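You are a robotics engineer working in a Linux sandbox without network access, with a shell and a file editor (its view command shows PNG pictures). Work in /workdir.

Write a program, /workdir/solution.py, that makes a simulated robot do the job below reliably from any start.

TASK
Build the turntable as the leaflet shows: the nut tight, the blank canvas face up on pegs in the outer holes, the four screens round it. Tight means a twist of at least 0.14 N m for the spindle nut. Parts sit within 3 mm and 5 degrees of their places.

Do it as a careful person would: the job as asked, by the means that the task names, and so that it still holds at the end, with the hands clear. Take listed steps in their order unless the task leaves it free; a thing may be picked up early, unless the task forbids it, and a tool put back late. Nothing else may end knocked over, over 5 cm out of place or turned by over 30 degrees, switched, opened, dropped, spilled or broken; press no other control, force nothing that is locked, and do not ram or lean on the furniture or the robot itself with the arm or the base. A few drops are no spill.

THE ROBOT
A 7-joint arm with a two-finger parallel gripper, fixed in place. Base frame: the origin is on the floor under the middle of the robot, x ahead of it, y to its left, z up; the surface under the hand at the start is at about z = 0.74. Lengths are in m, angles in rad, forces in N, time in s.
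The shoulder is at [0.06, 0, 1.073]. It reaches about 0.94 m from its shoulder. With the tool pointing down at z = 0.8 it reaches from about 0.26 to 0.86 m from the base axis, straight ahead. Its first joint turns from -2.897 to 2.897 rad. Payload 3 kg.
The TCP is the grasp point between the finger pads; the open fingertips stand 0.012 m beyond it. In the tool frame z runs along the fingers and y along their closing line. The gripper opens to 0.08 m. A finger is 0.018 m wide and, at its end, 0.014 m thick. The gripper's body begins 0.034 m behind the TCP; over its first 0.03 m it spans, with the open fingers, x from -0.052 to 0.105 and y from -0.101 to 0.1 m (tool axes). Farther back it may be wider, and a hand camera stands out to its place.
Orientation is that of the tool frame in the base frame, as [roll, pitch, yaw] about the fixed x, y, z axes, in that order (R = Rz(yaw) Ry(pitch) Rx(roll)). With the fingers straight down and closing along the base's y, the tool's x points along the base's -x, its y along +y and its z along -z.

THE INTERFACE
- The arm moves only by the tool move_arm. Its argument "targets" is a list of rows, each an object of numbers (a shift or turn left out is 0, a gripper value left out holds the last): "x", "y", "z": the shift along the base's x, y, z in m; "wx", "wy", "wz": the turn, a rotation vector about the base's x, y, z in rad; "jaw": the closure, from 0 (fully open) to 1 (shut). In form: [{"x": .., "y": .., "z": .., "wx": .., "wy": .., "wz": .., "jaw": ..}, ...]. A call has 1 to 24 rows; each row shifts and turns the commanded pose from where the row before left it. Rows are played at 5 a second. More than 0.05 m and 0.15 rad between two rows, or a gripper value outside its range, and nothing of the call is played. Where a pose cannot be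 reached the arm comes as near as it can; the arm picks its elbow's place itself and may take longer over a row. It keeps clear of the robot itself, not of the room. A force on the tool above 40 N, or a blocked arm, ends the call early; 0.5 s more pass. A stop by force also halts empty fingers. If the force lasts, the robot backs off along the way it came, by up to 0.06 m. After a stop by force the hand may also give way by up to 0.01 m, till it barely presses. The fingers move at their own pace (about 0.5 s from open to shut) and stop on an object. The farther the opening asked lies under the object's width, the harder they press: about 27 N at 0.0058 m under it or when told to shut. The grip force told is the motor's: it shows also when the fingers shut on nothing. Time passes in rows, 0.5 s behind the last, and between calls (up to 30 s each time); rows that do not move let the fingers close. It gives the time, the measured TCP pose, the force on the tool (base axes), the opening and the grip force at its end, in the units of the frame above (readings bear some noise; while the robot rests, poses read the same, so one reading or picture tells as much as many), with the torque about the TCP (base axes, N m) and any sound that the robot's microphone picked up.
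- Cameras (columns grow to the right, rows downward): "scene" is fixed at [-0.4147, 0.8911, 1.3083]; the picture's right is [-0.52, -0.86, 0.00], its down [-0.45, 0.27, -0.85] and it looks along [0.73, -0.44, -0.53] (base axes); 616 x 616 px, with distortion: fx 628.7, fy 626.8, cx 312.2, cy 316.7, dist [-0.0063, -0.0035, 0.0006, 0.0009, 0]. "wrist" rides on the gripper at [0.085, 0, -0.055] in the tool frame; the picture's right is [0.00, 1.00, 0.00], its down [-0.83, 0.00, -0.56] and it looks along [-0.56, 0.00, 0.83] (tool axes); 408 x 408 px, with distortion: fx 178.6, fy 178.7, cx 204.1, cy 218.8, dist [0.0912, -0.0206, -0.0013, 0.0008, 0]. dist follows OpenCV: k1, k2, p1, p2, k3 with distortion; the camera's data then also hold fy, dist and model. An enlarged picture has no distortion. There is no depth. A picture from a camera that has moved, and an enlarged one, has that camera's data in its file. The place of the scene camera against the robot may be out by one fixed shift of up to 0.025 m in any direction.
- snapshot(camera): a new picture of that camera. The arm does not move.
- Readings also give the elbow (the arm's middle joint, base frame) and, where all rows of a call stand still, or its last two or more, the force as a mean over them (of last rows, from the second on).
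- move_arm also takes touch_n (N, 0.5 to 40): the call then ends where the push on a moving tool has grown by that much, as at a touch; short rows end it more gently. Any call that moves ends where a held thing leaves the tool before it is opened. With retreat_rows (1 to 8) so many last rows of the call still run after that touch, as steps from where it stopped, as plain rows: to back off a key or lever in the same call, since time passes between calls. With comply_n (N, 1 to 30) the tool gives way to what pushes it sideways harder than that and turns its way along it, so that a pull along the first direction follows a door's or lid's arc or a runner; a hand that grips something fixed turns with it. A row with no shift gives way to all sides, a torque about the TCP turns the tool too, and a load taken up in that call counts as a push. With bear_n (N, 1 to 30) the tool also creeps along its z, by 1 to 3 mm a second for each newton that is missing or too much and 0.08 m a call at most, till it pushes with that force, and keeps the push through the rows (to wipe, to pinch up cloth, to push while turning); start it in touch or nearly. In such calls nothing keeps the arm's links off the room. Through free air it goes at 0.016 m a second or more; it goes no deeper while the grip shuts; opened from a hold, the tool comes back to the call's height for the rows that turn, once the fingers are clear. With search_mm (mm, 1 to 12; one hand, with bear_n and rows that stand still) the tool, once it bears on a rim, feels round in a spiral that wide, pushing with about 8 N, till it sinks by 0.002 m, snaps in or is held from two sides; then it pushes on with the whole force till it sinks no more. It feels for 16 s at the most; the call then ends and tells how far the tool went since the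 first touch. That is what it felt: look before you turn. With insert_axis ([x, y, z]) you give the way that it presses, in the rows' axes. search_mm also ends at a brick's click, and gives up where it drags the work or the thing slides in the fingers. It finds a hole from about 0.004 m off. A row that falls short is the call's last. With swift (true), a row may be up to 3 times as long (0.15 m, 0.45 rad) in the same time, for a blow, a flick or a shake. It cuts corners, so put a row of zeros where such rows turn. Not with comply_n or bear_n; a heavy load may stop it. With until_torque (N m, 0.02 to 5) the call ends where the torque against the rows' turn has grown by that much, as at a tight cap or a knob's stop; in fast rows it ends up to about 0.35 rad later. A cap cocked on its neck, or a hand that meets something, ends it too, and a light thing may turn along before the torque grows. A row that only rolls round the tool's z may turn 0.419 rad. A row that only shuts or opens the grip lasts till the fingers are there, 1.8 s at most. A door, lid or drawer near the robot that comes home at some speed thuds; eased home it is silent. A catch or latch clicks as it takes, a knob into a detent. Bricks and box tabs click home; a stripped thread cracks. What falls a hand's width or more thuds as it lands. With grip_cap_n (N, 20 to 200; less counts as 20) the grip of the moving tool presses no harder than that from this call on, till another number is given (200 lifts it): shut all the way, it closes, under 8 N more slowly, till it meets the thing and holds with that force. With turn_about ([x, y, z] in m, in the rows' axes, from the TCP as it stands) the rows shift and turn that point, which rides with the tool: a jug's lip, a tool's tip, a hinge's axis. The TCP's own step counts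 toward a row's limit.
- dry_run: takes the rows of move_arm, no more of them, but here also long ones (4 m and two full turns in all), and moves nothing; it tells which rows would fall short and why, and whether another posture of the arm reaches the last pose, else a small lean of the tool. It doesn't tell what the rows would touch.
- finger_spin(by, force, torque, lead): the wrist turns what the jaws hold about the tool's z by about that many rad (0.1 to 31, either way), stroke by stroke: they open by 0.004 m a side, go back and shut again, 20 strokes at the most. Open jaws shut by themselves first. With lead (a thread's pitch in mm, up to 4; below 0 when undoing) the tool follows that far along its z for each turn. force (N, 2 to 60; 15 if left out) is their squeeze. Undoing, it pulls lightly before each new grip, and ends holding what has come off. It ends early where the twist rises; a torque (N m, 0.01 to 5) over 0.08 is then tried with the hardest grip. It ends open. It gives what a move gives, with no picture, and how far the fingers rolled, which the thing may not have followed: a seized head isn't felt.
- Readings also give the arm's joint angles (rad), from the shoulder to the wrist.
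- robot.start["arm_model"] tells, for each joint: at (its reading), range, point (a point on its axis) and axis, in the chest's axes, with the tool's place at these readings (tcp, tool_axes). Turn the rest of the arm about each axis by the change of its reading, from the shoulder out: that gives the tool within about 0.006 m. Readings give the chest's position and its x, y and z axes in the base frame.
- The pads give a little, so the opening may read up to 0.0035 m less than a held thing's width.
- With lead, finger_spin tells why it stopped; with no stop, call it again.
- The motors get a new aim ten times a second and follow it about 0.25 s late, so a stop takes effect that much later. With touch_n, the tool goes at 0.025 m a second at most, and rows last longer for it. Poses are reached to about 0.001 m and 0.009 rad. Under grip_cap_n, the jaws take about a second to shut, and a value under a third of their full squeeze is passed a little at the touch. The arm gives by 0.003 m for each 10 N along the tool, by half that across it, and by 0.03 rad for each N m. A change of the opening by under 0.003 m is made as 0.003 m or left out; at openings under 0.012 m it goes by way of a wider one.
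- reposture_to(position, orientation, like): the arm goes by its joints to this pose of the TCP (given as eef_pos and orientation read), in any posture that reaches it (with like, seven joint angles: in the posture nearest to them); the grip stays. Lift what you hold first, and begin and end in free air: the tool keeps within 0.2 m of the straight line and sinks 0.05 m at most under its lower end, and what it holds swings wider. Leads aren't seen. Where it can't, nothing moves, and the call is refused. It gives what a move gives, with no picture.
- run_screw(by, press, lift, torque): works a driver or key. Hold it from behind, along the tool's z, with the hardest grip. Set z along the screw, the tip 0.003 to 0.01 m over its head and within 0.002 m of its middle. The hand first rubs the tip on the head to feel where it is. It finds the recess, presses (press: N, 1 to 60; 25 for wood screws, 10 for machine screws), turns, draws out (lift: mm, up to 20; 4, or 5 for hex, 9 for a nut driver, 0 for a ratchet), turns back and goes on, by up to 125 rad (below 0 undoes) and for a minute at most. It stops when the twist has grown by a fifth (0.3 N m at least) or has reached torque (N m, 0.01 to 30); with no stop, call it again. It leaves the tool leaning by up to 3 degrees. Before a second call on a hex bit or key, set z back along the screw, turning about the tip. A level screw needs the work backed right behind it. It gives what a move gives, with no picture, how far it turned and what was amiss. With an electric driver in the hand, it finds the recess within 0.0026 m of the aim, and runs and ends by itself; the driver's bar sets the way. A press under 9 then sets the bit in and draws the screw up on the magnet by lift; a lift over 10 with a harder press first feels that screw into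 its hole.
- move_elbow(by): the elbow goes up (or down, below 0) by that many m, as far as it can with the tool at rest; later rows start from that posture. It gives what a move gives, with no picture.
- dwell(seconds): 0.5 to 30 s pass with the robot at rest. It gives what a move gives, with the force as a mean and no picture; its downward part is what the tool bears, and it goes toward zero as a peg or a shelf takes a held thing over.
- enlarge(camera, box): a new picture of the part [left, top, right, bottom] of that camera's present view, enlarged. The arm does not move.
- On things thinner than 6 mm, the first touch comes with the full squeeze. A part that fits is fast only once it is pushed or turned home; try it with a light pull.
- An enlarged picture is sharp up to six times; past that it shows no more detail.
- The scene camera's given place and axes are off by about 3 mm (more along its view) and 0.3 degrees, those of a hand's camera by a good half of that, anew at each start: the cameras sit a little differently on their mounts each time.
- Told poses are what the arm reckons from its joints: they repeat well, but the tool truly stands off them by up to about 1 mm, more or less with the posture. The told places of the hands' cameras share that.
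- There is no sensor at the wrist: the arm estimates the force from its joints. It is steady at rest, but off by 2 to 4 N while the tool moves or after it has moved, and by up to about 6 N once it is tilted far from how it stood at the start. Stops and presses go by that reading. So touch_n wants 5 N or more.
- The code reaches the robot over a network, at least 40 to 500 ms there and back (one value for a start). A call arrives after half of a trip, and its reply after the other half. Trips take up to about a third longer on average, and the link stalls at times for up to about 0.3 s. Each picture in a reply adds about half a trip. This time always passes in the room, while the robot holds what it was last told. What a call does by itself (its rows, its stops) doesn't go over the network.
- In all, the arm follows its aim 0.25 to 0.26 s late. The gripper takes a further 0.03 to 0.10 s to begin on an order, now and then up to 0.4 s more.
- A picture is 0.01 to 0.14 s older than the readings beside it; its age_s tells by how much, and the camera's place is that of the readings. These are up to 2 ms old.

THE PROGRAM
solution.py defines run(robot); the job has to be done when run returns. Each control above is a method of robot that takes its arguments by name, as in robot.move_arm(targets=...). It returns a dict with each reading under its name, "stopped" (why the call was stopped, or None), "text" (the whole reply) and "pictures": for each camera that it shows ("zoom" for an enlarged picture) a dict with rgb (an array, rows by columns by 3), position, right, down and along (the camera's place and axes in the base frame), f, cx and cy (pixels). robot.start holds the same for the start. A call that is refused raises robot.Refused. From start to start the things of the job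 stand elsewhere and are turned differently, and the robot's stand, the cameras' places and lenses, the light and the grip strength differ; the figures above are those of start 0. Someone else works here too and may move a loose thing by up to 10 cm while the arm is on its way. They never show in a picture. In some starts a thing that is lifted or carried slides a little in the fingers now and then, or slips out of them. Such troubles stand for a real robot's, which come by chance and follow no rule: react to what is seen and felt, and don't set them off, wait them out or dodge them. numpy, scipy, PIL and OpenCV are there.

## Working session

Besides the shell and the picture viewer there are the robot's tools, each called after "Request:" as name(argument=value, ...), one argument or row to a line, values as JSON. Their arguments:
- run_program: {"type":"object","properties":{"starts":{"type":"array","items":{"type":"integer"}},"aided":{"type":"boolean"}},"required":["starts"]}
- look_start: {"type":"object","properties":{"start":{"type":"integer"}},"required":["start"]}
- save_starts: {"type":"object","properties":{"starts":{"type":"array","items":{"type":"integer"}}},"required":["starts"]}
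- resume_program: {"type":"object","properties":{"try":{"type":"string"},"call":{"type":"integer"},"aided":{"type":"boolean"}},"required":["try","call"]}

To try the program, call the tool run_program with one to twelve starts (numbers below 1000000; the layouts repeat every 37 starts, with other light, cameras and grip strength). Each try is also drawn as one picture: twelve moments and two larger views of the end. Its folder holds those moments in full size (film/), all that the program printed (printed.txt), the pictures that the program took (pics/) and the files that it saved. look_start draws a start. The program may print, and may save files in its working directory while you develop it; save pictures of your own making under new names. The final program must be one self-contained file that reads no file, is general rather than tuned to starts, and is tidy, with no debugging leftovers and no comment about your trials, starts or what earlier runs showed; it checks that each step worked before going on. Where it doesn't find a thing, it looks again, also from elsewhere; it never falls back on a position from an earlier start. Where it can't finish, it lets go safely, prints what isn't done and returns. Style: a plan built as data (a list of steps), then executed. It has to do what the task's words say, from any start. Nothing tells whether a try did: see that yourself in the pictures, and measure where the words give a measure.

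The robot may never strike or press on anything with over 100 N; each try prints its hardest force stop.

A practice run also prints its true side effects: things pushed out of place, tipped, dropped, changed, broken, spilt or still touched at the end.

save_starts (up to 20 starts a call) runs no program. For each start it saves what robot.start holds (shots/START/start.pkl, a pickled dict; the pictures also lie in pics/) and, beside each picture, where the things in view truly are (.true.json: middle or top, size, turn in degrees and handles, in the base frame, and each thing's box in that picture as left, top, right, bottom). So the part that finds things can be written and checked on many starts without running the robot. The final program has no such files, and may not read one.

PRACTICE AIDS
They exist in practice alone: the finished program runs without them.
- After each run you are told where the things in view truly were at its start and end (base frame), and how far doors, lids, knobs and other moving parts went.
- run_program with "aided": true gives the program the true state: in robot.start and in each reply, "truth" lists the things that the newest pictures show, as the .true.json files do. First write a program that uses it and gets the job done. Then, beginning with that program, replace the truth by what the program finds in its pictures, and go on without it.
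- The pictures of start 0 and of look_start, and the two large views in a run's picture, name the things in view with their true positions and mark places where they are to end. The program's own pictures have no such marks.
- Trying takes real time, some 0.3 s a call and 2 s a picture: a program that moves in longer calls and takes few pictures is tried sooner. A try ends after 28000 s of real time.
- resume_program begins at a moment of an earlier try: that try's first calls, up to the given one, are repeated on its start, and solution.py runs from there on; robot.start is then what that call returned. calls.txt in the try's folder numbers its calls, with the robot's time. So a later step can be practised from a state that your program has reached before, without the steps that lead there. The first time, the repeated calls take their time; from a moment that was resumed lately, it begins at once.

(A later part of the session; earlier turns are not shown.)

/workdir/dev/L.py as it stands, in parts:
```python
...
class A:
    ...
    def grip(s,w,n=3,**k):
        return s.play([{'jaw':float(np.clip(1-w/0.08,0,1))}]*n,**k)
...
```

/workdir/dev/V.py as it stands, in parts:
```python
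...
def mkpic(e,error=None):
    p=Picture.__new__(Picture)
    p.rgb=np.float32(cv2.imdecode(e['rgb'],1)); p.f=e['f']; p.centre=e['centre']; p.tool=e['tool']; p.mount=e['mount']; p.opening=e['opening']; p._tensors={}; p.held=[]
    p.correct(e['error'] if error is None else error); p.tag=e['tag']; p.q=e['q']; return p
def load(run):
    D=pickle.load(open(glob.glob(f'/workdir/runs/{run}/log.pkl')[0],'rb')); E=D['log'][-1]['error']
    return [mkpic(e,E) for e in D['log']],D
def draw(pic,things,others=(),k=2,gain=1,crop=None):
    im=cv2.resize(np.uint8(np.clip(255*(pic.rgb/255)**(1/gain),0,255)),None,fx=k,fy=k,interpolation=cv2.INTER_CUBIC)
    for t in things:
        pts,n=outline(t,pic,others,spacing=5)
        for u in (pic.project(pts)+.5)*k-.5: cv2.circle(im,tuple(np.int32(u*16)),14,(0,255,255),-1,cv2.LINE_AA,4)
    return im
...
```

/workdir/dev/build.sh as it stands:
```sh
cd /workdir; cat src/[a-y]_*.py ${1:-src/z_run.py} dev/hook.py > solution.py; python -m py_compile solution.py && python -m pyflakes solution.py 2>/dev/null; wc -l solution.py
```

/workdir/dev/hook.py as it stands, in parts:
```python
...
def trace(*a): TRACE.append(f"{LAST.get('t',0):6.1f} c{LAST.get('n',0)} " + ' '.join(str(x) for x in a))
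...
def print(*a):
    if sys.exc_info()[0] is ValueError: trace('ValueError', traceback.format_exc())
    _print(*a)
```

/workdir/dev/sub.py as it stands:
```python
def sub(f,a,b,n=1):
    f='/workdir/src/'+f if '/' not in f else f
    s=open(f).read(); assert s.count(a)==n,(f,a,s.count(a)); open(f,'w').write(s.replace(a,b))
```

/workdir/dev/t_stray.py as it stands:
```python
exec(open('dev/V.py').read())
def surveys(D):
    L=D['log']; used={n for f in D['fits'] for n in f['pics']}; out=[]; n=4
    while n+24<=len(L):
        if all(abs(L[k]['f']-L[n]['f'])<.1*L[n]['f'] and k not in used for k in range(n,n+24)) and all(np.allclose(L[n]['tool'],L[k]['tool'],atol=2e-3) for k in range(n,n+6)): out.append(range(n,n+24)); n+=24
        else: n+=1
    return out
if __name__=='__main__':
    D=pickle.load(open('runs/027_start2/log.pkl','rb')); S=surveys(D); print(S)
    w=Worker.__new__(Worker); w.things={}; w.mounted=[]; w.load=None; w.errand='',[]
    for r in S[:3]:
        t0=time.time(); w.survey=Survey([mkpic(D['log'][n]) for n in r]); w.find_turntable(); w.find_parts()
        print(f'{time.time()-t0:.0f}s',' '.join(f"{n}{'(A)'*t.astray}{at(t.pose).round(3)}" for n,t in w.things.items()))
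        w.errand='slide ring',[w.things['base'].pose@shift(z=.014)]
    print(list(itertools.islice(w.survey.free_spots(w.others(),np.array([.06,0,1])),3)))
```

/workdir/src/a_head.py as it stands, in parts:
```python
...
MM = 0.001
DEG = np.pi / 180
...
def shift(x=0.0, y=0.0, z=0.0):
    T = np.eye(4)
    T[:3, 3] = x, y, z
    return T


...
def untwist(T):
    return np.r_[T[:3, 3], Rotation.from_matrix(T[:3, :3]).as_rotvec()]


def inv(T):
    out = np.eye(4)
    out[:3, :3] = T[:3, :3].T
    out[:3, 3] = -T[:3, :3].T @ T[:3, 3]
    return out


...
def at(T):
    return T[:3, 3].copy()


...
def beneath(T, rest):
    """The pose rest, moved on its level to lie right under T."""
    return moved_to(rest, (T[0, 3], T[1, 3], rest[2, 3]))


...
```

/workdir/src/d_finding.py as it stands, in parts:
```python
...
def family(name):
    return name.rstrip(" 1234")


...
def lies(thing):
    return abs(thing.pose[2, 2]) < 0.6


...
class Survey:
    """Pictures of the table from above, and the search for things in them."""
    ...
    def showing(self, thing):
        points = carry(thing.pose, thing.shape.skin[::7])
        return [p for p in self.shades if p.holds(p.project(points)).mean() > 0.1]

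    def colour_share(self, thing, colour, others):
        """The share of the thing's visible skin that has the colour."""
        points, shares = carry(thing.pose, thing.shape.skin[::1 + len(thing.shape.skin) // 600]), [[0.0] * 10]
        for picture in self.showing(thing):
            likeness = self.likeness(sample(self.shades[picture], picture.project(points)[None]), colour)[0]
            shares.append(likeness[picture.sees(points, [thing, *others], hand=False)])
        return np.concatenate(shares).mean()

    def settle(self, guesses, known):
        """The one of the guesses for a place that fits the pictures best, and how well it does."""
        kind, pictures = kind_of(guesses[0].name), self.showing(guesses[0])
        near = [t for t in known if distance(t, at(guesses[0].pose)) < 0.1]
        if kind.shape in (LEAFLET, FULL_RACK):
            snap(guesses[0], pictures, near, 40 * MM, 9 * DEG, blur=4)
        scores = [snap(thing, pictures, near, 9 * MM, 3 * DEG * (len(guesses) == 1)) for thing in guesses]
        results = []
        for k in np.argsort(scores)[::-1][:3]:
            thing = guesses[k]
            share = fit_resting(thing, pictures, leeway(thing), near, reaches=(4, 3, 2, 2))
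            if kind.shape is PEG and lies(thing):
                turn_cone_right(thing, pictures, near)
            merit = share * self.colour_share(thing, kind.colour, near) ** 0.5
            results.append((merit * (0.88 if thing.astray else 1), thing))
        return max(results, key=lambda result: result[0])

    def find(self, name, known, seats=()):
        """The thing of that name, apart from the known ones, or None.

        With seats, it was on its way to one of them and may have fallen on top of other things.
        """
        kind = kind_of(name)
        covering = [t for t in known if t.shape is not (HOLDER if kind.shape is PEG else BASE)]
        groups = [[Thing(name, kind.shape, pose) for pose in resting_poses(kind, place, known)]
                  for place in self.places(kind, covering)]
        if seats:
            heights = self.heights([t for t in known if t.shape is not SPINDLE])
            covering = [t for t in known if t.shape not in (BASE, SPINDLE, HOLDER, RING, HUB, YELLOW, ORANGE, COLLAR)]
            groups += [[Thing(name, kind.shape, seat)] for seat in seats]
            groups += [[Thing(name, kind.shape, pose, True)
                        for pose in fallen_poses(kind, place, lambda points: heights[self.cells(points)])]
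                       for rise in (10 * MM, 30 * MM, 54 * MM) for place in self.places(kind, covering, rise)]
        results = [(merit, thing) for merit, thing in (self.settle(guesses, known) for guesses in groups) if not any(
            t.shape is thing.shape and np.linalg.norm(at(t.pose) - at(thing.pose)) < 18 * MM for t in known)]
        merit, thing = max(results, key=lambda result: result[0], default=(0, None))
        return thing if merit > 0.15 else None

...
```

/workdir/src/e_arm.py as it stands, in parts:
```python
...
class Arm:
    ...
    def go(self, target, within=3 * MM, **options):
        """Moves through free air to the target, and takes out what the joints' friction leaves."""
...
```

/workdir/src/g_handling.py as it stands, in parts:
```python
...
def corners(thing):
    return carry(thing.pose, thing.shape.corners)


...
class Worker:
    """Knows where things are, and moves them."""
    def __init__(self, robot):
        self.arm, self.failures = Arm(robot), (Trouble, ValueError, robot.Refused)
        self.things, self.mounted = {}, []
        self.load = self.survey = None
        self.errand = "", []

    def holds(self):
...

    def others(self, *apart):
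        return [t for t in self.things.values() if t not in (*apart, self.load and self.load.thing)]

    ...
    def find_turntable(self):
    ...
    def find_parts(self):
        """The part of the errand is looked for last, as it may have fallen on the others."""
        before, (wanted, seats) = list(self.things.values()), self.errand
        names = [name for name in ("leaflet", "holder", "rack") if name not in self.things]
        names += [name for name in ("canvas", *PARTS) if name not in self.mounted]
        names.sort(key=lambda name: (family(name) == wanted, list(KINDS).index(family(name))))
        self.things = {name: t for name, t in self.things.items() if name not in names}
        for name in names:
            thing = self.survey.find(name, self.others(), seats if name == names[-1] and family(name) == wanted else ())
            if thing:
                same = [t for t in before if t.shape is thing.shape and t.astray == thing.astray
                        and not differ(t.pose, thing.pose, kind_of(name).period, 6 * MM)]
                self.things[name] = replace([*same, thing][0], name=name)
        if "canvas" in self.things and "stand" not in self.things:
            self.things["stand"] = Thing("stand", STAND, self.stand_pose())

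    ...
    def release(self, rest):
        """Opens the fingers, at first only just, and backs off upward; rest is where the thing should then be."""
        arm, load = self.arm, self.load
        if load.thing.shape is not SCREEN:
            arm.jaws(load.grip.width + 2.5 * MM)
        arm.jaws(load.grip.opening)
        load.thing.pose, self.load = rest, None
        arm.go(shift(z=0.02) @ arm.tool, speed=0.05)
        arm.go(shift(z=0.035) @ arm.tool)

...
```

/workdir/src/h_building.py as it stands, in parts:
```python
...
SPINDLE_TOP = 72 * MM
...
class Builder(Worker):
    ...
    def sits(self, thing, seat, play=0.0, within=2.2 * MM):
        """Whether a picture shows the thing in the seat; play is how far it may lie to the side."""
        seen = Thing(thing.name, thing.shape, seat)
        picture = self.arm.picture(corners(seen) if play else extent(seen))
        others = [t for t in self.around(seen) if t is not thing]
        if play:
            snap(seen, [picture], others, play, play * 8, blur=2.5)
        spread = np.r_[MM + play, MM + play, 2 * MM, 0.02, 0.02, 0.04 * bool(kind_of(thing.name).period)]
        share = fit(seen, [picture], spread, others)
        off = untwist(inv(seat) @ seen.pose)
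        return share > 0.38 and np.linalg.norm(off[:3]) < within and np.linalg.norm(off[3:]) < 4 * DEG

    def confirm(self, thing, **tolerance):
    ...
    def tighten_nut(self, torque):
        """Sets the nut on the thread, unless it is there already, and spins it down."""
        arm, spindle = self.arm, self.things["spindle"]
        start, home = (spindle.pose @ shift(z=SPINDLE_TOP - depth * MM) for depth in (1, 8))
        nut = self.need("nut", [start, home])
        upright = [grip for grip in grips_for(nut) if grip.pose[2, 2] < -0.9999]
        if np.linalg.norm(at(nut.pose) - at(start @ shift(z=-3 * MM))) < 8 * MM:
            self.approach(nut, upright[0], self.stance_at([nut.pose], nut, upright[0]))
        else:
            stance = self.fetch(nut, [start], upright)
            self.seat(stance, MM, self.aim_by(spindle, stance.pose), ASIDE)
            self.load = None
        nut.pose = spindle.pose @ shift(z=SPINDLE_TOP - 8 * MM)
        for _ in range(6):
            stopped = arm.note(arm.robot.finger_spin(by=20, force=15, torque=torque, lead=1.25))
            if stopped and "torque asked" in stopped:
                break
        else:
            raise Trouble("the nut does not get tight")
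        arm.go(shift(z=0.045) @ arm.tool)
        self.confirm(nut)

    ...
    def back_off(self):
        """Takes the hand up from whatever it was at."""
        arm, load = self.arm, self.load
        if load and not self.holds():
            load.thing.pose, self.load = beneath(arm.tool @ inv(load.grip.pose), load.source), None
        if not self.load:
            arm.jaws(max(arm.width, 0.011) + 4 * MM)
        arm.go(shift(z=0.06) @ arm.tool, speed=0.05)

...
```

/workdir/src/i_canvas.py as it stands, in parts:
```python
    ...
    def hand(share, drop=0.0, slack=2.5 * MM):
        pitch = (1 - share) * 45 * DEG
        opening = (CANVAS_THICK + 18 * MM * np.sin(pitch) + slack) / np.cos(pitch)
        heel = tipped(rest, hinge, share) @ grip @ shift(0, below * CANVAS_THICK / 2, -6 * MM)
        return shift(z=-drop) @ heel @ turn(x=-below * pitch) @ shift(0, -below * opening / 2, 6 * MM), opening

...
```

```bash
cd /workdir && cat > /tmp/t58.py <<'E'
exec(open('dev/t_stray.py').read().split("if __name__")[0])
D=pickle.load(open('runs/029_start58/log.pkl','rb')); S=surveys(D); print(S)
w=Worker.__new__(Worker); w.things={}; w.mounted=[]; w.load=None; w.errand='',[]
orig=Survey.settle
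def settle(self,guesses,known):
    r=orig(self,guesses,known)
    if guesses[0].name=='slide ring': print('   ',round(r[0],3),at(r[1].pose).round(3),r[1].astray,lies(r[1]))
    return r
Survey.settle=settle
ims=[]
for r in S[:3]:
    t0=time.time(); w.survey=Survey([mkpic(D['log'][n]) for n in r]); w.find_turntable(); w.find_parts()
    print(f'{time.time()-t0:.0f}s',' '.join(f"{n}{'(A)'*t.astray}{at(t.pose).round(3)}" for n,t in w.things.items()))
    w.errand='slide ring',[w.things['base'].pose@shift(z=.014)]
    t=w.things['slide ring']
    for p in w.survey.showing(t)[:2]: ims.append(draw(p,[t],k=1))
cv2.imwrite('dev/m.png',np.hstack(ims)[...,::-1])
E
OMP_NUM_THREADS=1 python /tmp/t58.py; cat runs/029_start58/printed.txt | head
```

```text
[range(4, 28), range(36, 60), range(60, 84), range(84, 108)]
    0.473 [0.621 0.049 0.74 ] False False
    0.259 [0.361 0.864 0.74 ] False False
    0.338 [0.396 0.897 0.74 ] False False
10s base[0.381 0.53  0.74 ] spindle[0.381 0.53  0.74 ] canvas[0.177 0.665 0.79 ] leaflet[0.479 0.682 0.74 ] holder[0.649 0.351 0.74 ] rack[0.061 0.782 0.746] yellow arm[0.507 0.239 0.74 ] orange arm[0.706 0.211 0.74 ] hub[0.509 0.376 0.74 ] slide ring[0.621 0.049 0.74 ] nut[0.57 0.2  0.74] collar[0.497 0.14  0.74 ] peg 1[0.644 0.507 0.763] peg 2[0.281 0.341 0.763] peg 3[0.398 0.298 0.763] peg 4[0.559 0.126 0.763] stand[0.177 0.665 0.79 ]
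    0.459 [0.63  0.051 0.74 ] False False
    0.232 [0.368 0.871 0.74 ] False False
    0.247 [0.354 0.853 0.74 ] False False
    0.0 [0.384 0.54  0.754] False False
    0.411 [0.63  0.051 0.74 ] True False
    0.508 [0.361 0.863 0.761] True True
    0.394 [0.363 0.875 0.76 ] True True
    0.338 [0.62  0.041 0.761] True True
    0.327 [0.618 0.041 0.762] True True
    0.475 [0.361 0.863 0.761] True True
    0.022 [0.589 0.02  0.761] True True
    0.0 [0.332 0.809 1.02 ] True True
    0.0 [0.347 0.827 1.021] True True
8s base[0.381 0.53  0.74 ] spindle[0.381 0.53  0.74 ] leaflet[0.479 0.682 0.74 ] holder[0.649 0.351 0.74 ] rack[0.061 0.782 0.746] stand[0.177 0.665 0.79 ] canvas[0.177 0.665 0.79 ] yellow arm[0.507 0.239 0.74 ] orange arm[0.706 0.211 0.74 ] hub[0.509 0.376 0.74 ] nut[0.57 0.2  0.74] collar[0.497 0.14  0.74 ] peg 1[0.644 0.507 0.763] peg 2[0.398 0.298 0.763] peg 3[0.281 0.341 0.763] peg 4[0.559 0.126 0.763] slide ring(A)[0.361 0.863 0.761]
    0.463 [0.628 0.05  0.74 ] False False
    0.218 [0.361 0.913 0.74 ] False False
    0.147 [0.371 0.999 0.74 ] False False
    0.0 [0.391 0.535 0.754] False False
    0.411 [0.627 0.05  0.741] True False
    0.422 [0.362 0.895 0.761] True True
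    0.468 [0.38  0.966 0.761] True True
    0.409 [0.627 0.05  0.741] True False
    0.398 [0.361 0.865 0.761] True True
    0.38 [0.356 0.937 0.761] True True
    0.166 [0.604 0.063 0.76 ] True True
    0.0 [0.347 0.833 1.021] True True
    0.414 [0.366 0.889 0.761] True True
9s base[0.381 0.53  0.74 ] spindle[0.381 0.53  0.74 ] leaflet[0.479 0.682 0.74 ] holder[0.649 0.351 0.74 ] rack[0.061 0.782 0.746] stand[0.177 0.665 0.79 ] canvas[0.177 0.665 0.79 ] yellow arm[0.507 0.239 0.74 ] orange arm[0.706 0.211 0.74 ] hub[0.509 0.376 0.74 ] nut[0.57 0.2  0.74] collar[0.497 0.14  0.74 ] peg 1[0.559 0.126 0.763] peg 2[0.644 0.507 0.763] peg 3[0.281 0.341 0.763] peg 4[0.398 0.298 0.763] slide ring(A)[0.38  0.966 0.761]
slide ring on the spindle: the hand was stopped in row 3: the held thing left the tool; the commanded pose is now the measured one
slide ring on the spindle: there is no way to take the slide ring
slide ring on the spindle: there is no way to take the slide ring
```

View /workdir/dev/m.png

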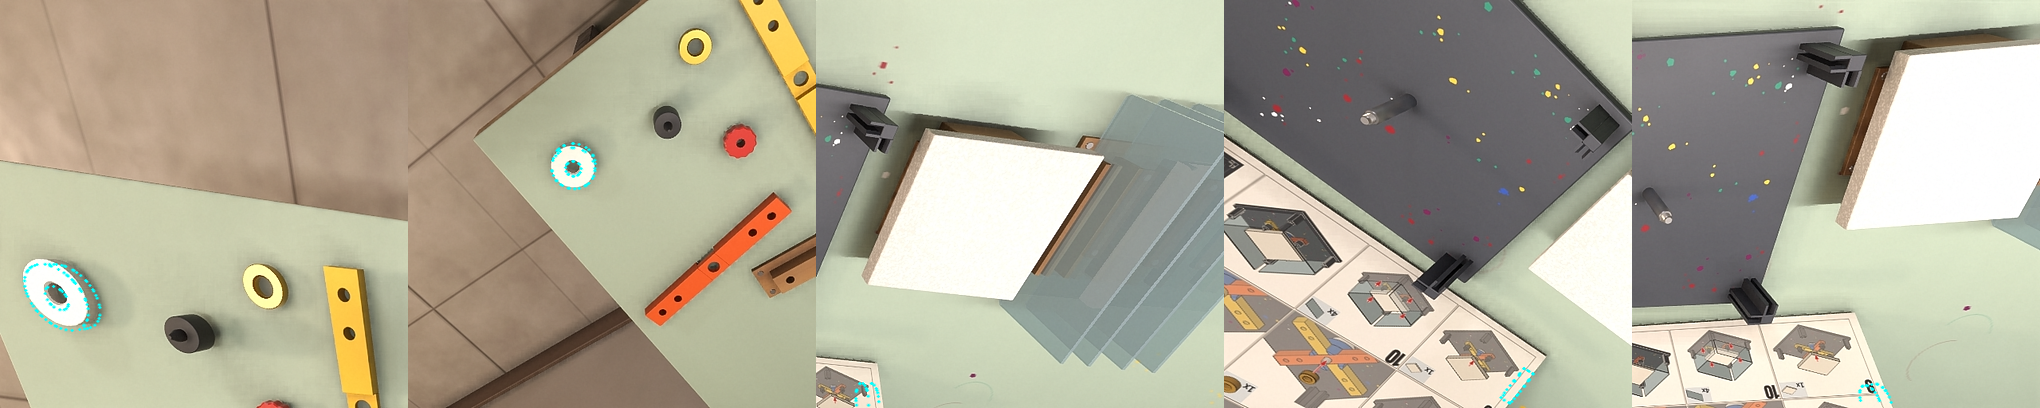

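```bash
cd /workdir && cat dev/hook.py && cat dev/fits.py && grep -n "sits screen" runs/029_start50/trace.txt | cut -c1-200 | head -30
```

```text
# ---- development hook
import pickle, time, traceback, sys
LOG = []; FITS = []; TAG = ['']; EXTRA = {}; TRACE = []; LAST = {}
def trace(*a): TRACE.append(f"{LAST.get('t',0):6.1f} c{LAST.get('n',0)} " + ' '.join(str(x) for x in a))
class Spy:
    def __init__(s, r): s.r = r; s.start = r.start; s.Refused = r.Refused
    def __getattr__(s, n):
        def call(**k):
            r = getattr(s.r, n)(**k); LAST['n'] = LAST.get('n', 0) + 1; LAST['t'] = r.get('time_s', LAST.get('t', 0))
            if r.get('truth'): LAST['truth'] = r['truth']
            odd = {a: b for a, b in r.items() if b and a not in ('time_s','eef_pos','orientation','force','torque','width','finger_force','joint angles','elbow','chest position','chest axes','text','pictures','truth','mean force','mean torque','stops so far') and not a.startswith(('joints allow','stopped in row'))}
            if odd.get('stopped'): odd['stopped'] = odd['stopped'][:60]
            if odd: trace('   ', n, odd, 'tcp', np.round(r.get('eef_pos', 0), 4), 'F', r.get('force'), 'w', r.get('width'))
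            return r
        return call
_crop = Arm.crop
def _logged(self, middle, size):
    p = _crop(self, middle, size); p.n = len(LOG); p.truth = LAST.get('truth')
    LOG.append(dict(rgb=cv2.imencode('.png', np.uint8(p.rgb))[1], f=p.f, centre=p.centre, tool=p.tool, mount=p.mount, opening=p.opening, error=self.error, q=self.joints, tag=TAG[0], truth=p.truth))
    return p
Arm.crop = _logged
_fit = fit
def fit(thing, pictures, spread, others=(), axes=None, **k):
    before = thing.pose; sh = _fit(thing, pictures, spread, others, axes, **k)
    who = sys._getframe(1).f_code.co_name
    if who == 'fit_resting': who = sys._getframe(2).f_code.co_name
    if who not in ('settle', 'find_in_hand'): report(who, thing, before, pictures, sh, others, axes)
    return sh
_fih = find_in_hand
def find_in_hand(thing, picture):
    before = thing.pose; sh = _fih(thing, picture); report('see_load', thing, before, [picture], sh, (), picture.tool); return sh
def report(who, thing, before, pictures, sh, others, axes):
    if 1:
        who = sys._getframe(4).f_code.co_name if who == 'locate' else who
        W = LAST['b'].things.get(thing.name); ref = W.pose if W is not None and W is not thing else before
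        if who == 'see_load': ref = pictures[-1].tool @ inv(LAST['b'].load.grip.pose)
        F = axes if who == 'see_load' else moved_to(axes if axes is not None else np.eye(4), at(ref)); d = untwist(inv(F) @ thing.pose @ inv(ref) @ F)
        tr = ''
        if pictures[-1].truth:
            c = carry(thing.pose, (thing.shape.corners.min(0) + thing.shape.corners.max(0)) / 2)
            t = min(pictures[-1].truth, key=lambda t: np.linalg.norm(c - t['centre']))
            if thing.name != 'spindle': tr = f"| true-est {((t['centre'] - c) * 1e3).round(1)} tilt {t['tilt']}"
        trace(f'{who} {thing.name} p{pictures[-1].n} sh {sh:.2f} d', (d[:3] * 1e3).round(1), (d[3:] / DEG).round(1), 'at', at(thing.pose).round(4), tr)
        FITS.append(dict(who=who, solids=thing.shape.solids if thing.name == 'canvas' else None, name=thing.name, pose=thing.pose, ref=ref, pics=[p.n for p in pictures], share=sh, others=[(t.name, t.pose) for t in others]))
def _wrap(cls, name, after=None):
    f = getattr(cls, name)
    def g(self, *a, **k):
        LAST['b'] = self; TAG[0] = name
        try: r = f(self, *a, **k)
        except Trouble as e: trace('!!', name, e); raise
        if after: trace(name, after(self, r, *a, **k))
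        return r
    setattr(cls, name, g)
_wrap(Worker, '__init__')
_wrap(Worker, 'look_over_table', lambda b, r, *a: ' '.join(f"{n}{'(L)' * int(lies(t))}{'(A)' * int(t.astray)}{at(t.pose)[:3 if t.astray else 2].round(3)}" for n, t in b.things.items() if n not in b.mounted))
_wrap(Worker, 'lower', lambda b, r, *a, **k: f'left {r*1e3:.1f}')
_wrap(Worker, 'take', lambda b, r, t, g, s: f'{t.name} lean {np.arctan2(-g.pose[2,0],-g.pose[2,2])/DEG:.0f} cost {s.cost:.1f} w {b.arm.width} F {b.arm.reply["finger_force"]}')
_wrap(CanvasLayer, 'take_canvas', lambda b, *a: f'w {b.arm.width} F {b.arm.reply["finger_force"]}')
for _n in ('travel', 'release', 'move_aside'): _wrap(Worker, _n)
_wrap(CanvasLayer, 'nudge', lambda b, *a: f'F {b.arm.reply["force"]}')
_ft = Worker.follow_turn
def _follow(self, picture, *a):
    y = yaw_of(self.things['hub'].pose) if 'hub' in self.mounted else None; _ft(self, picture, *a)
    if y is not None:
        t = [t['yaw'] for t in picture.truth or [] if t['name'] in ('yellow arm' if 'yellow arm' in self.mounted else 'hub')]; z = yaw_of(self.things['hub'].pose)
        trace(f"follow p{picture.n} by {wrap(z - y) / DEG:.1f} off base {wrap(z - yaw_of(self.things['base'].pose), np.pi / 2) / DEG:.1f} err {wrap(t[0] * DEG - z, np.pi / 2) / DEG if t else 0:.1f}")
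Worker.follow_turn = _follow
_run = run
def run(robot):
    np.set_printoptions(precision=4, suppress=True, linewidth=170)
    t0 = time.process_time()
    try: _run(Spy(robot))
    except BaseException: trace(traceback.format_exc()); print(traceback.format_exc()[-600:])
    finally:
        trace('cpu', time.process_time() - t0)
        b = LAST['b']
        pickle.dump(dict(log=LOG, fits=FITS, things=[(n, t.pose) for n, t in b.things.items()], mounted=b.mounted, **EXTRA), open('log.pkl', 'wb')); open('trace.txt', 'w').write('\n'.join(TRACE) + '\n')
_print = print
def print(*a):
    if sys.exc_info()[0] is ValueError: trace('ValueError', traceback.format_exc())
    _print(*a)
# usage: fits.py run pic... : draws the fits that used these pictures last
exec(open('dev/V.py').read())
D=pickle.load(open(glob.glob(f'runs/{sys.argv[1]}/log.pkl')[0],'rb')); ims=[]
SH=lambda n:{'spindle':SPINDLE,'stand':STAND,'screen':SCREEN,'rack':RACK}.get(n.rstrip(' 1234')) or kind_of(n).shape
for n in map(int,sys.argv[2:]):
    p=mkpic(D['log'][n]); F=[f for f in D['fits'] if f['pics'][-1]==n] or [f for f in D['fits'] if n in f['pics']]
    im=draw(p,[Thing(f['name'],Shape(*f['solids']) if f.get('solids') else SH(f['name']),f['pose']) for f in F],[Thing(a,SH(a),b) for f in F[:1] for a,b in f['others']] if len(F)==1 else [],gain=1.2)
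    cv2.putText(im,f"{n} "+' '.join(f"{f['name']} {f['share']:.2f}" for f in F[:2]),(8,28),0,.9,(255,255,0),2); ims.append(im)
sheet(ims,min(4,len(ims)) if len(ims)!=6 else 3,size=450 if len(ims)>3 and len(ims)!=6 else 560)
187: 819.9 c491 sits screen 1 p149 sh 0.67 d [-0.3  1.2 -0.2] [1.2 0.7 0. ] at [0.214  0.464  0.7538] | true-est [-0.6 -0.9  0.7] tilt 1
199: 866.3 c529 sits screen 2 p159 sh 0.41 d [ 2.9  2.4 -0.9] [-0.3 -0.1 -1.9] at [0.3918 0.4484 0.7531] | true-est [-4.6 -1.7  1.4] tilt 0
211: 907.1 c561 sits screen 3 p169 sh 0.65 d [ 0.4 -0.6 -0.2] [-0.4  0.  -0.1] at [0.3723 0.271  0.7538] | true-est [-0.3  0.7  0.7] tilt 0
223: 947.7 c593 sits screen 4 p179 sh 0.70 d [-0.5 -1.2  0.4] [-0.2  0.5  0.1] at [0.1966 0.287  0.7544] | true-est [-0.1  0.8  0.1] tilt 0
225: 954.1 c599 sits screen 1 p181 sh 0.58 d [-1.  -0.4  1.1] [1.  1.2 0.1] at [0.2118 0.4627 0.7551] | true-est [ 1.1  0.3 -0.6] tilt 1
226: 954.1 c600 sits screen 2 p182 sh 0.66 d [-4.4 -4.  -0.2] [-2.4  1.9 -0.6] at [0.3833 0.4434 0.7538] | true-est [1.9 1.5 0.8] tilt 0
227: 954.1 c601 sits screen 3 p183 sh 0.58 d [ 0.3 -1.5  0.9] [-0.5 -0.3 -0. ] at [0.3723 0.2709 0.7549] | true-est [-0.1  0.6 -0.4] tilt 0
228: 954.1 c602 sits screen 4 p184 sh 0.67 d [-1.  -0.7  1.2] [-0.2  0.2  0.1] at [0.1961 0.2874 0.7552] | true-est [ 0.7  0.4 -0.7] tilt 0
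232: 987.5 c642 sits screen 1 p210 sh 0.58 d [-0.9 -0.2  1.1] [1.1 1.1 0.1] at [0.2118 0.4629 0.7551] | true-est [ 1.1  0.1 -0.6] tilt 1
233: 987.5 c643 sits screen 2 p211 sh 0.70 d [-4.3 -4.1  0. ] [-2.5  2.  -0.6] at [0.3834 0.4433 0.754 ] | true-est [1.7 1.4 0.6] tilt 0
234: 987.5 c644 sits screen 3 p212 sh 0.58 d [ 0.4 -1.5  1. ] [-0.5 -0.3 -0. ] at [0.3724 0.271  0.755 ] | true-est [-0.2  0.5 -0.5] tilt 0
235: 987.5 c645 sits screen 4 p213 sh 0.66 d [-0.7 -1.   1.2] [-0.3  0.2  0.1] at [0.1963 0.2872 0.7552] | true-est [ 0.5  0.6 -0.7] tilt 0
239:1021.4 c685 sits screen 1 p239 sh 0.59 d [-0.9 -0.1  1.1] [1.1 1.1 0. ] at [0.2119 0.463  0.7551] | true-est [ 1.1  0.  -0.6] tilt 1
240:1021.4 c686 sits screen 2 p240 sh 0.69 d [-4.6 -4.1  0. ] [-2.5  2.2 -0.6] at [0.3831 0.4433 0.754 ] | true-est [1.9 1.5 0.6] tilt 0
241:1021.4 c687 sits screen 3 p241 sh 0.58 d [ 0.5 -1.4  0.9] [-0.5 -0.3 -0. ] at [0.3725 0.271  0.7549] | true-est [-0.2  0.5 -0.4] tilt 0
242:1021.4 c688 sits screen 4 p242 sh 0.68 d [-0.9 -0.6  1.1] [-0.1  0.3  0.1] at [0.1962 0.2876 0.7551] | true-est [ 0.6  0.3 -0.6] tilt 0
246:1054.7 c728 sits screen 1 p268 sh 0.59 d [-1.  -0.1  1. ] [ 1.2  1.1 -0. ] at [0.2117 0.4629 0.755 ] | true-est [ 1.2  0.1 -0.5] tilt 1
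247:1054.7 c729 sits screen 2 p269 sh 0.68 d [-4.7 -4.2 -0.1] [-2.4  2.3 -0.4] at [0.383  0.4432 0.7539] | true-est [1.9 1.7 0.7] tilt 0
248:1054.7 c730 sits screen 3 p270 sh 0.58 d [ 0.2 -1.6  1. ] [-0.5 -0.2 -0.1] at [0.3722 0.2708 0.755 ] | true-est [ 0.   0.7 -0.5] tilt 0
249:1054.7 c731 sits screen 4 p271 sh 0.67 d [-1.  -0.9  1. ] [-0.2  0.3  0.1] at [0.196  0.2872 0.755 ] | true-est [ 0.7  0.6 -0.5] tilt 0
253:1086.1 c771 sits screen 1 p297 sh 0.58 d [-0.8 -0.4  1. ] [1.1 1.1 0. ] at [0.212  0.4627 0.755 ] | true-est [ 1.   0.3 -0.4] tilt 1
254:1086.1 c772 sits screen 2 p298 sh 0.65 d [-0.3 -0.5  1. ] [ 0.2 -0.2 -0.1] at [0.3874 0.4469 0.755 ] | true-est [-0.1  0.3 -0.5] tilt 0
255:1086.1 c773 sits screen 3 p299 sh 0.58 d [ 0.5 -1.7  0.9] [-0.6 -0.3 -0. ] at [0.3725 0.2707 0.7549] | true-est [-0.3  0.7 -0.4] tilt 0
256:1086.1 c774 sits screen 4 p300 sh 0.66 d [-0.7 -0.9  1.1] [-0.3  0.2  0.1] at [0.1964 0.2872 0.7551] | true-est [ 0.5  0.5 -0.6] tilt 0
```

```bash
cd /workdir && grep -h -E "locate (yellow|orange) arm|follow" runs/029_start55/trace.txt | cut -c1-190 | sed -n 1,60p
```

```text
 151.8 c137 follow p55 by -0.5 off base -0.5 err 0.5
 198.8 c176 follow p64 by 1.5 off base 1.2 err -0.2
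 478.5 c281 follow p91 by -1.0 off base -0.2 err 1.2
 521.5 c316 follow p100 by -0.5 off base -0.2 err 0.2
 538.3 c332 follow p104 by -0.5 off base -1.0 err 1.0
 553.5 c347 follow p108 by -5.0 off base -5.5 err 4.5
 594.7 c377 follow p116 by -0.0 off base -1.0 err 0.0
 629.3 c404 follow p124 by -0.0 off base -1.1 err 0.1
 644.6 c418 follow p128 by 0.5 off base -0.6 err -0.4
 671.1 c435 follow p132 by -0.5 off base -1.1 err 0.1
 690.6 c448 follow p135 by 0.5 off base -0.6 err -0.4
 693.3 c452 follow p137 by -0.0 off base -0.6 err -0.4
 883.5 c636 follow p188 by -0.0 off base -0.6 err -0.5
```

```bash
cd /workdir && cat > /tmp/aimstat.py <<'E'
import re,glob,sys,numpy as np
rows={}
for f in sorted(glob.glob(f'runs/{sys.argv[1]}_*/trace.txt')):
    for l in open(f):
        m=re.search(r'c\d+ (\S+) (.+?) p(\d+) sh (\S+) d \[(.*?)\] \[(.*?)\] at \[(.*?)\] \| true-est \[(.*?)\]',l)
        if m:
            e=np.array(m[8].split(),float); rows.setdefault((m[1],m[2].rstrip(' 1234')),[]).append((np.linalg.norm(e[:2]),float(m[4]),f.split('/')[1],m[3],m[5],m[6],m[8]))
for k,v in sorted(rows.items()):
    e=np.array([r[0] for r in v]); print(k,len(v),'med %.1f p90 %.1f max %.1f'%(np.median(e),np.percentile(e,90),e.max()),'share min %.2f'%min(r[1] for r in v))
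    if k[0] in sys.argv[2:]:
        for r in sorted(v,reverse=True)[:7]: print('     ',r)
E
python /tmp/aimstat.py 029 aim
```

```text
('aim', 'base') 72 med 0.9 p90 1.5 max 1.9 share min 0.50
      (np.float64(1.9416487838947598), 0.55, '029_start50', '148', '-0.  -0.1  0.2', ' 0. -0.  0.', '-1.9 -0.4  3.3')
      (np.float64(1.8681541692269406), 0.66, '029_start50', '145', ' 1.5 -0.1  0.6', ' 0. -0. -0.', '-1.8 -0.5  2.9')
      (np.float64(1.6155494421403511), 0.62, '029_start50', '158', '-0.1 -0.1  1. ', '-0. -0.  0.', '-1.5  0.6  2.5')
      (np.float64(1.5811388300841898), 0.6, '029_start50', '155', '-0.9 -0.5  0.5', '-0. -0. -0.', '-1.5  0.5  3. ')
      (np.float64(1.5556349186104046), 0.67, '029_start60', '145', '-0.1 -0.1  0.1', '-0.  0.  0.', '1.1 1.1 3.4')
      (np.float64(1.5264337522473748), 0.79, '029_start59', '151', '-0.3  1.   0.2', '0. 0. 0.', '1.3 0.8 3.3')
      (np.float64(1.5132745950421556), 0.77, '029_start60', '165', '-0.1  0.1  0.9', '-0.  0.  0.', ' 1.5 -0.2  2.6')
('aim', 'hub') 26 med 0.9 p90 1.4 max 1.8 share min 0.51
      (np.float64(1.8439088914585773), 0.51, '029_start55', '57', '-0.1  0.   0.2', '0. 0. 0.', ' 1.4  1.2 -0.2')
      (np.float64(1.7691806012954132), 0.54, '029_start55', '55', '-0.   0.   0.2', '0.  0.  0.2', ' 1.3  1.2 -0.2')
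      (np.float64(1.4317821063276353), 0.67, '029_start59', '57', '-0.1  0.   0. ', '0. 0. 0.', ' 0.3  1.4 -0. ')
      (np.float64(1.414213562373095), 0.7, '029_start59', '55', ' 0.3  0.2 -0. ', '0.  0.  0.3', '0.2 1.4 0. ')
      (np.float64(1.3416407864998738), 0.7, '029_start60', '57', '-0.1  0.   0.2', '-0. -0.  0.', ' 1.2 -0.6 -0.2')
      (np.float64(1.2529964086141667), 0.73, '029_start60', '55', ' 0.2 -0.2  0.1', '-0. -0. -0.', ' 1.1 -0.6 -0.1')
      (np.float64(1.16619037896906), 0.83, '029_start62', '54', ' 0.4 -0.4  0.5', '-0.  0. -0.', '-0.6  1.  -0.5')
('aim', 'orange arm') 58 med 0.9 p90 4.3 max 12.5 share min 0.10
      (np.float64(12.509996003196804), 0.18, '029_start51', '298', '-4.3 -0.1 -0. ', ' 0.  -0.   0.8', '-9.7 -7.9  0. ')
      (np.float64(6.407807737440318), 0.17, '029_start51', '238', '-0.3 -0.   0. ', '-0.  -0.  -0.3', '-2.5  5.9 -0. ')
      (np.float64(6.109828148156051), 0.34, '029_start51', '236', '-4.2  1.5 -0. ', ' 0.  -0.  -0.7', '-2.2  5.7  0. ')
      (np.float64(4.825971404805462), 0.24, '029_start51', '267', ' 0.4 -3.4  0. ', ' 0.   0.  -1.3', '-4.   2.7 -0. ')
      (np.float64(4.623851208678757), 0.14, '029_start51', '269', ' 0.2 -1.   0. ', ' 0.   0.  -1.9', '-4.3  1.7 -0. ')
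      (np.float64(4.441846462902562), 0.52, '029_start55', '104', ' 1.3  0.5 -0. ', ' 0.  -0.   0.4', ' 3.8 -2.3  0. ')
      (np.float64(4.304648650006177), 0.53, '029_start55', '106', '-0.1 -0.1  0. ', '0.  0.  0.1', ' 3.7 -2.2 -0. ')
('aim', 'yellow arm') 92 med 0.8 p90 1.6 max 2.3 share min 0.48
      (np.float64(2.2561028345356955), 0.62, '029_start51', '101', '0.3 0.8 0.4', ' 0.  -0.  -0.3', '-0.5 -2.2 -0.4')
      (np.float64(2.23606797749979), 0.88, '029_start60', '63', ' 0.2 -0.7 -0.3', '-0.  0. -0.', '2.  1.  0.3')
      (np.float64(1.8439088914585775), 0.75, '029_start60', '91', '-0.1  0.2 -0.5', '-0.   0.  -0.1', '1.8 0.4 0.5')
      (np.float64(1.8027756377319946), 0.73, '029_start60', '89', '-0.6 -0.1 -0.3', '-0.   0.  -1.5', '1.7 0.6 0.3')
      (np.float64(1.7204650534085253), 0.54, '029_start55', '126', '-0.1 -0.   0.3', '-0.  0.  0.', ' 1.4  1.  -0.3')
      (np.float64(1.7117242768623688), 0.71, '029_start60', '100', '-0.1 -0.1 -0.2', ' 0.  -0.  -0.1', ' 1.7 -0.2  0.2')
      (np.float64(1.6763054614240211), 0.88, '029_start60', '65', ' 0.4  0.5 -0.9', ' 0.  0. -0.', '1.6 0.5 0.9')
('check_neighbours', 'collar') 20 med 1.0 p90 1.7 max 2.5 share min 0.48
('check_neighbours', 'hub') 7 med 1.1 p90 1.4 max 1.6 share min 0.59
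('check_neighbours', 'nut') 24 med 0.9 p90 2.2 max 2.4 share min 0.40
('check_neighbours', 'orange arm') 20 med 0.8 p90 2.2 max 8.8 share min 0.49
('check_neighbours', 'peg') 110 med 1.0 p90 2.0 max 5.1 share min 0.53
('check_neighbours', 'yellow arm') 19 med 0.9 p90 1.4 max 1.8 share min 0.15
('find_screens', 'rack') 9 med 15.1 p90 16.0 max 16.5 share min 0.42
('measure_base', 'base') 21 med 1.0 p90 1.5 max 2.7 share min 0.37
('see_load', 'canvas') 20 med 1.5 p90 3.5 max 5.5 share min 0.69
('see_load', 'collar') 33 med 0.6 p90 1.3 max 1.6 share min 0.60
('see_load', 'hub') 38 med 0.6 p90 1.1 max 1.4 share min 0.56
('see_load', 'nut') 44 med 0.8 p90 1.5 max 2.6 share min 0.42
('see_load', 'orange arm') 44 med 0.6 p90 1.0 max 1.2 share min 0.52
('see_load', 'peg') 145 med 0.6 p90 1.2 max 1.5 share min 0.45
('see_load', 'screen') 109 med 0.8 p90 1.4 max 2.4 share min 0.63
('see_load', 'slide ring') 37 med 0.5 p90 1.3 max 1.6 share min 0.55
('see_load', 'yellow arm') 38 med 0.7 p90 1.3 max 1.6 share min 0.54
('sight', 'canvas') 30 med 0.8 p90 1.4 max 1.5 share min 0.69
('sight', 'collar') 33 med 0.8 p90 1.4 max 1.6 share min 0.42
('sight', 'hub') 36 med 0.7 p90 1.5 max 1.6 share min 0.54
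('sight', 'nut') 39 med 1.4 p90 2.1 max 2.5 share min 0.35
('sight', 'orange arm') 42 med 0.6 p90 1.4 max 1.6 share min 0.49
('sight', 'peg') 143 med 0.8 p90 1.4 max 61.4 share min 0.07
('sight', 'rack') 114 med 16.6 p90 48.8 max 50.1 share min 0.38
('sight', 'slide ring') 39 med 0.8 p90 1.5 max 1.8 share min 0.58
('sight', 'yellow arm') 36 med 0.8 p90 1.4 max 1.7 share min 0.58
('sits', 'canvas') 39 med 1.0 p90 2.4 max 4.4 share min 0.60
('sits', 'collar') 13 med 1.2 p90 2.3 max 2.5 share min 0.43
('sits', 'hub') 12 med 0.8 p90 1.6 max 1.8 share min 0.57
('sits', 'nut') 13 med 0.8 p90 2.2 max 2.9 share min 0.38
('sits', 'orange arm') 11 med 0.6 p90 0.8 max 0.9 share min 0.59
('sits', 'peg') 44 med 0.7 p90 1.3 max 6.8 share min 0.13
('sits', 'screen') 92 med 1.1 p90 2.3 max 4.9 share min 0.30
('sits', 'slide ring') 13 med 1.1 p90 2.2 max 2.3 share min 0.71
('sits', 'yellow arm') 12 med 1.0 p90 1.7 max 2.5 share min 0.63
```

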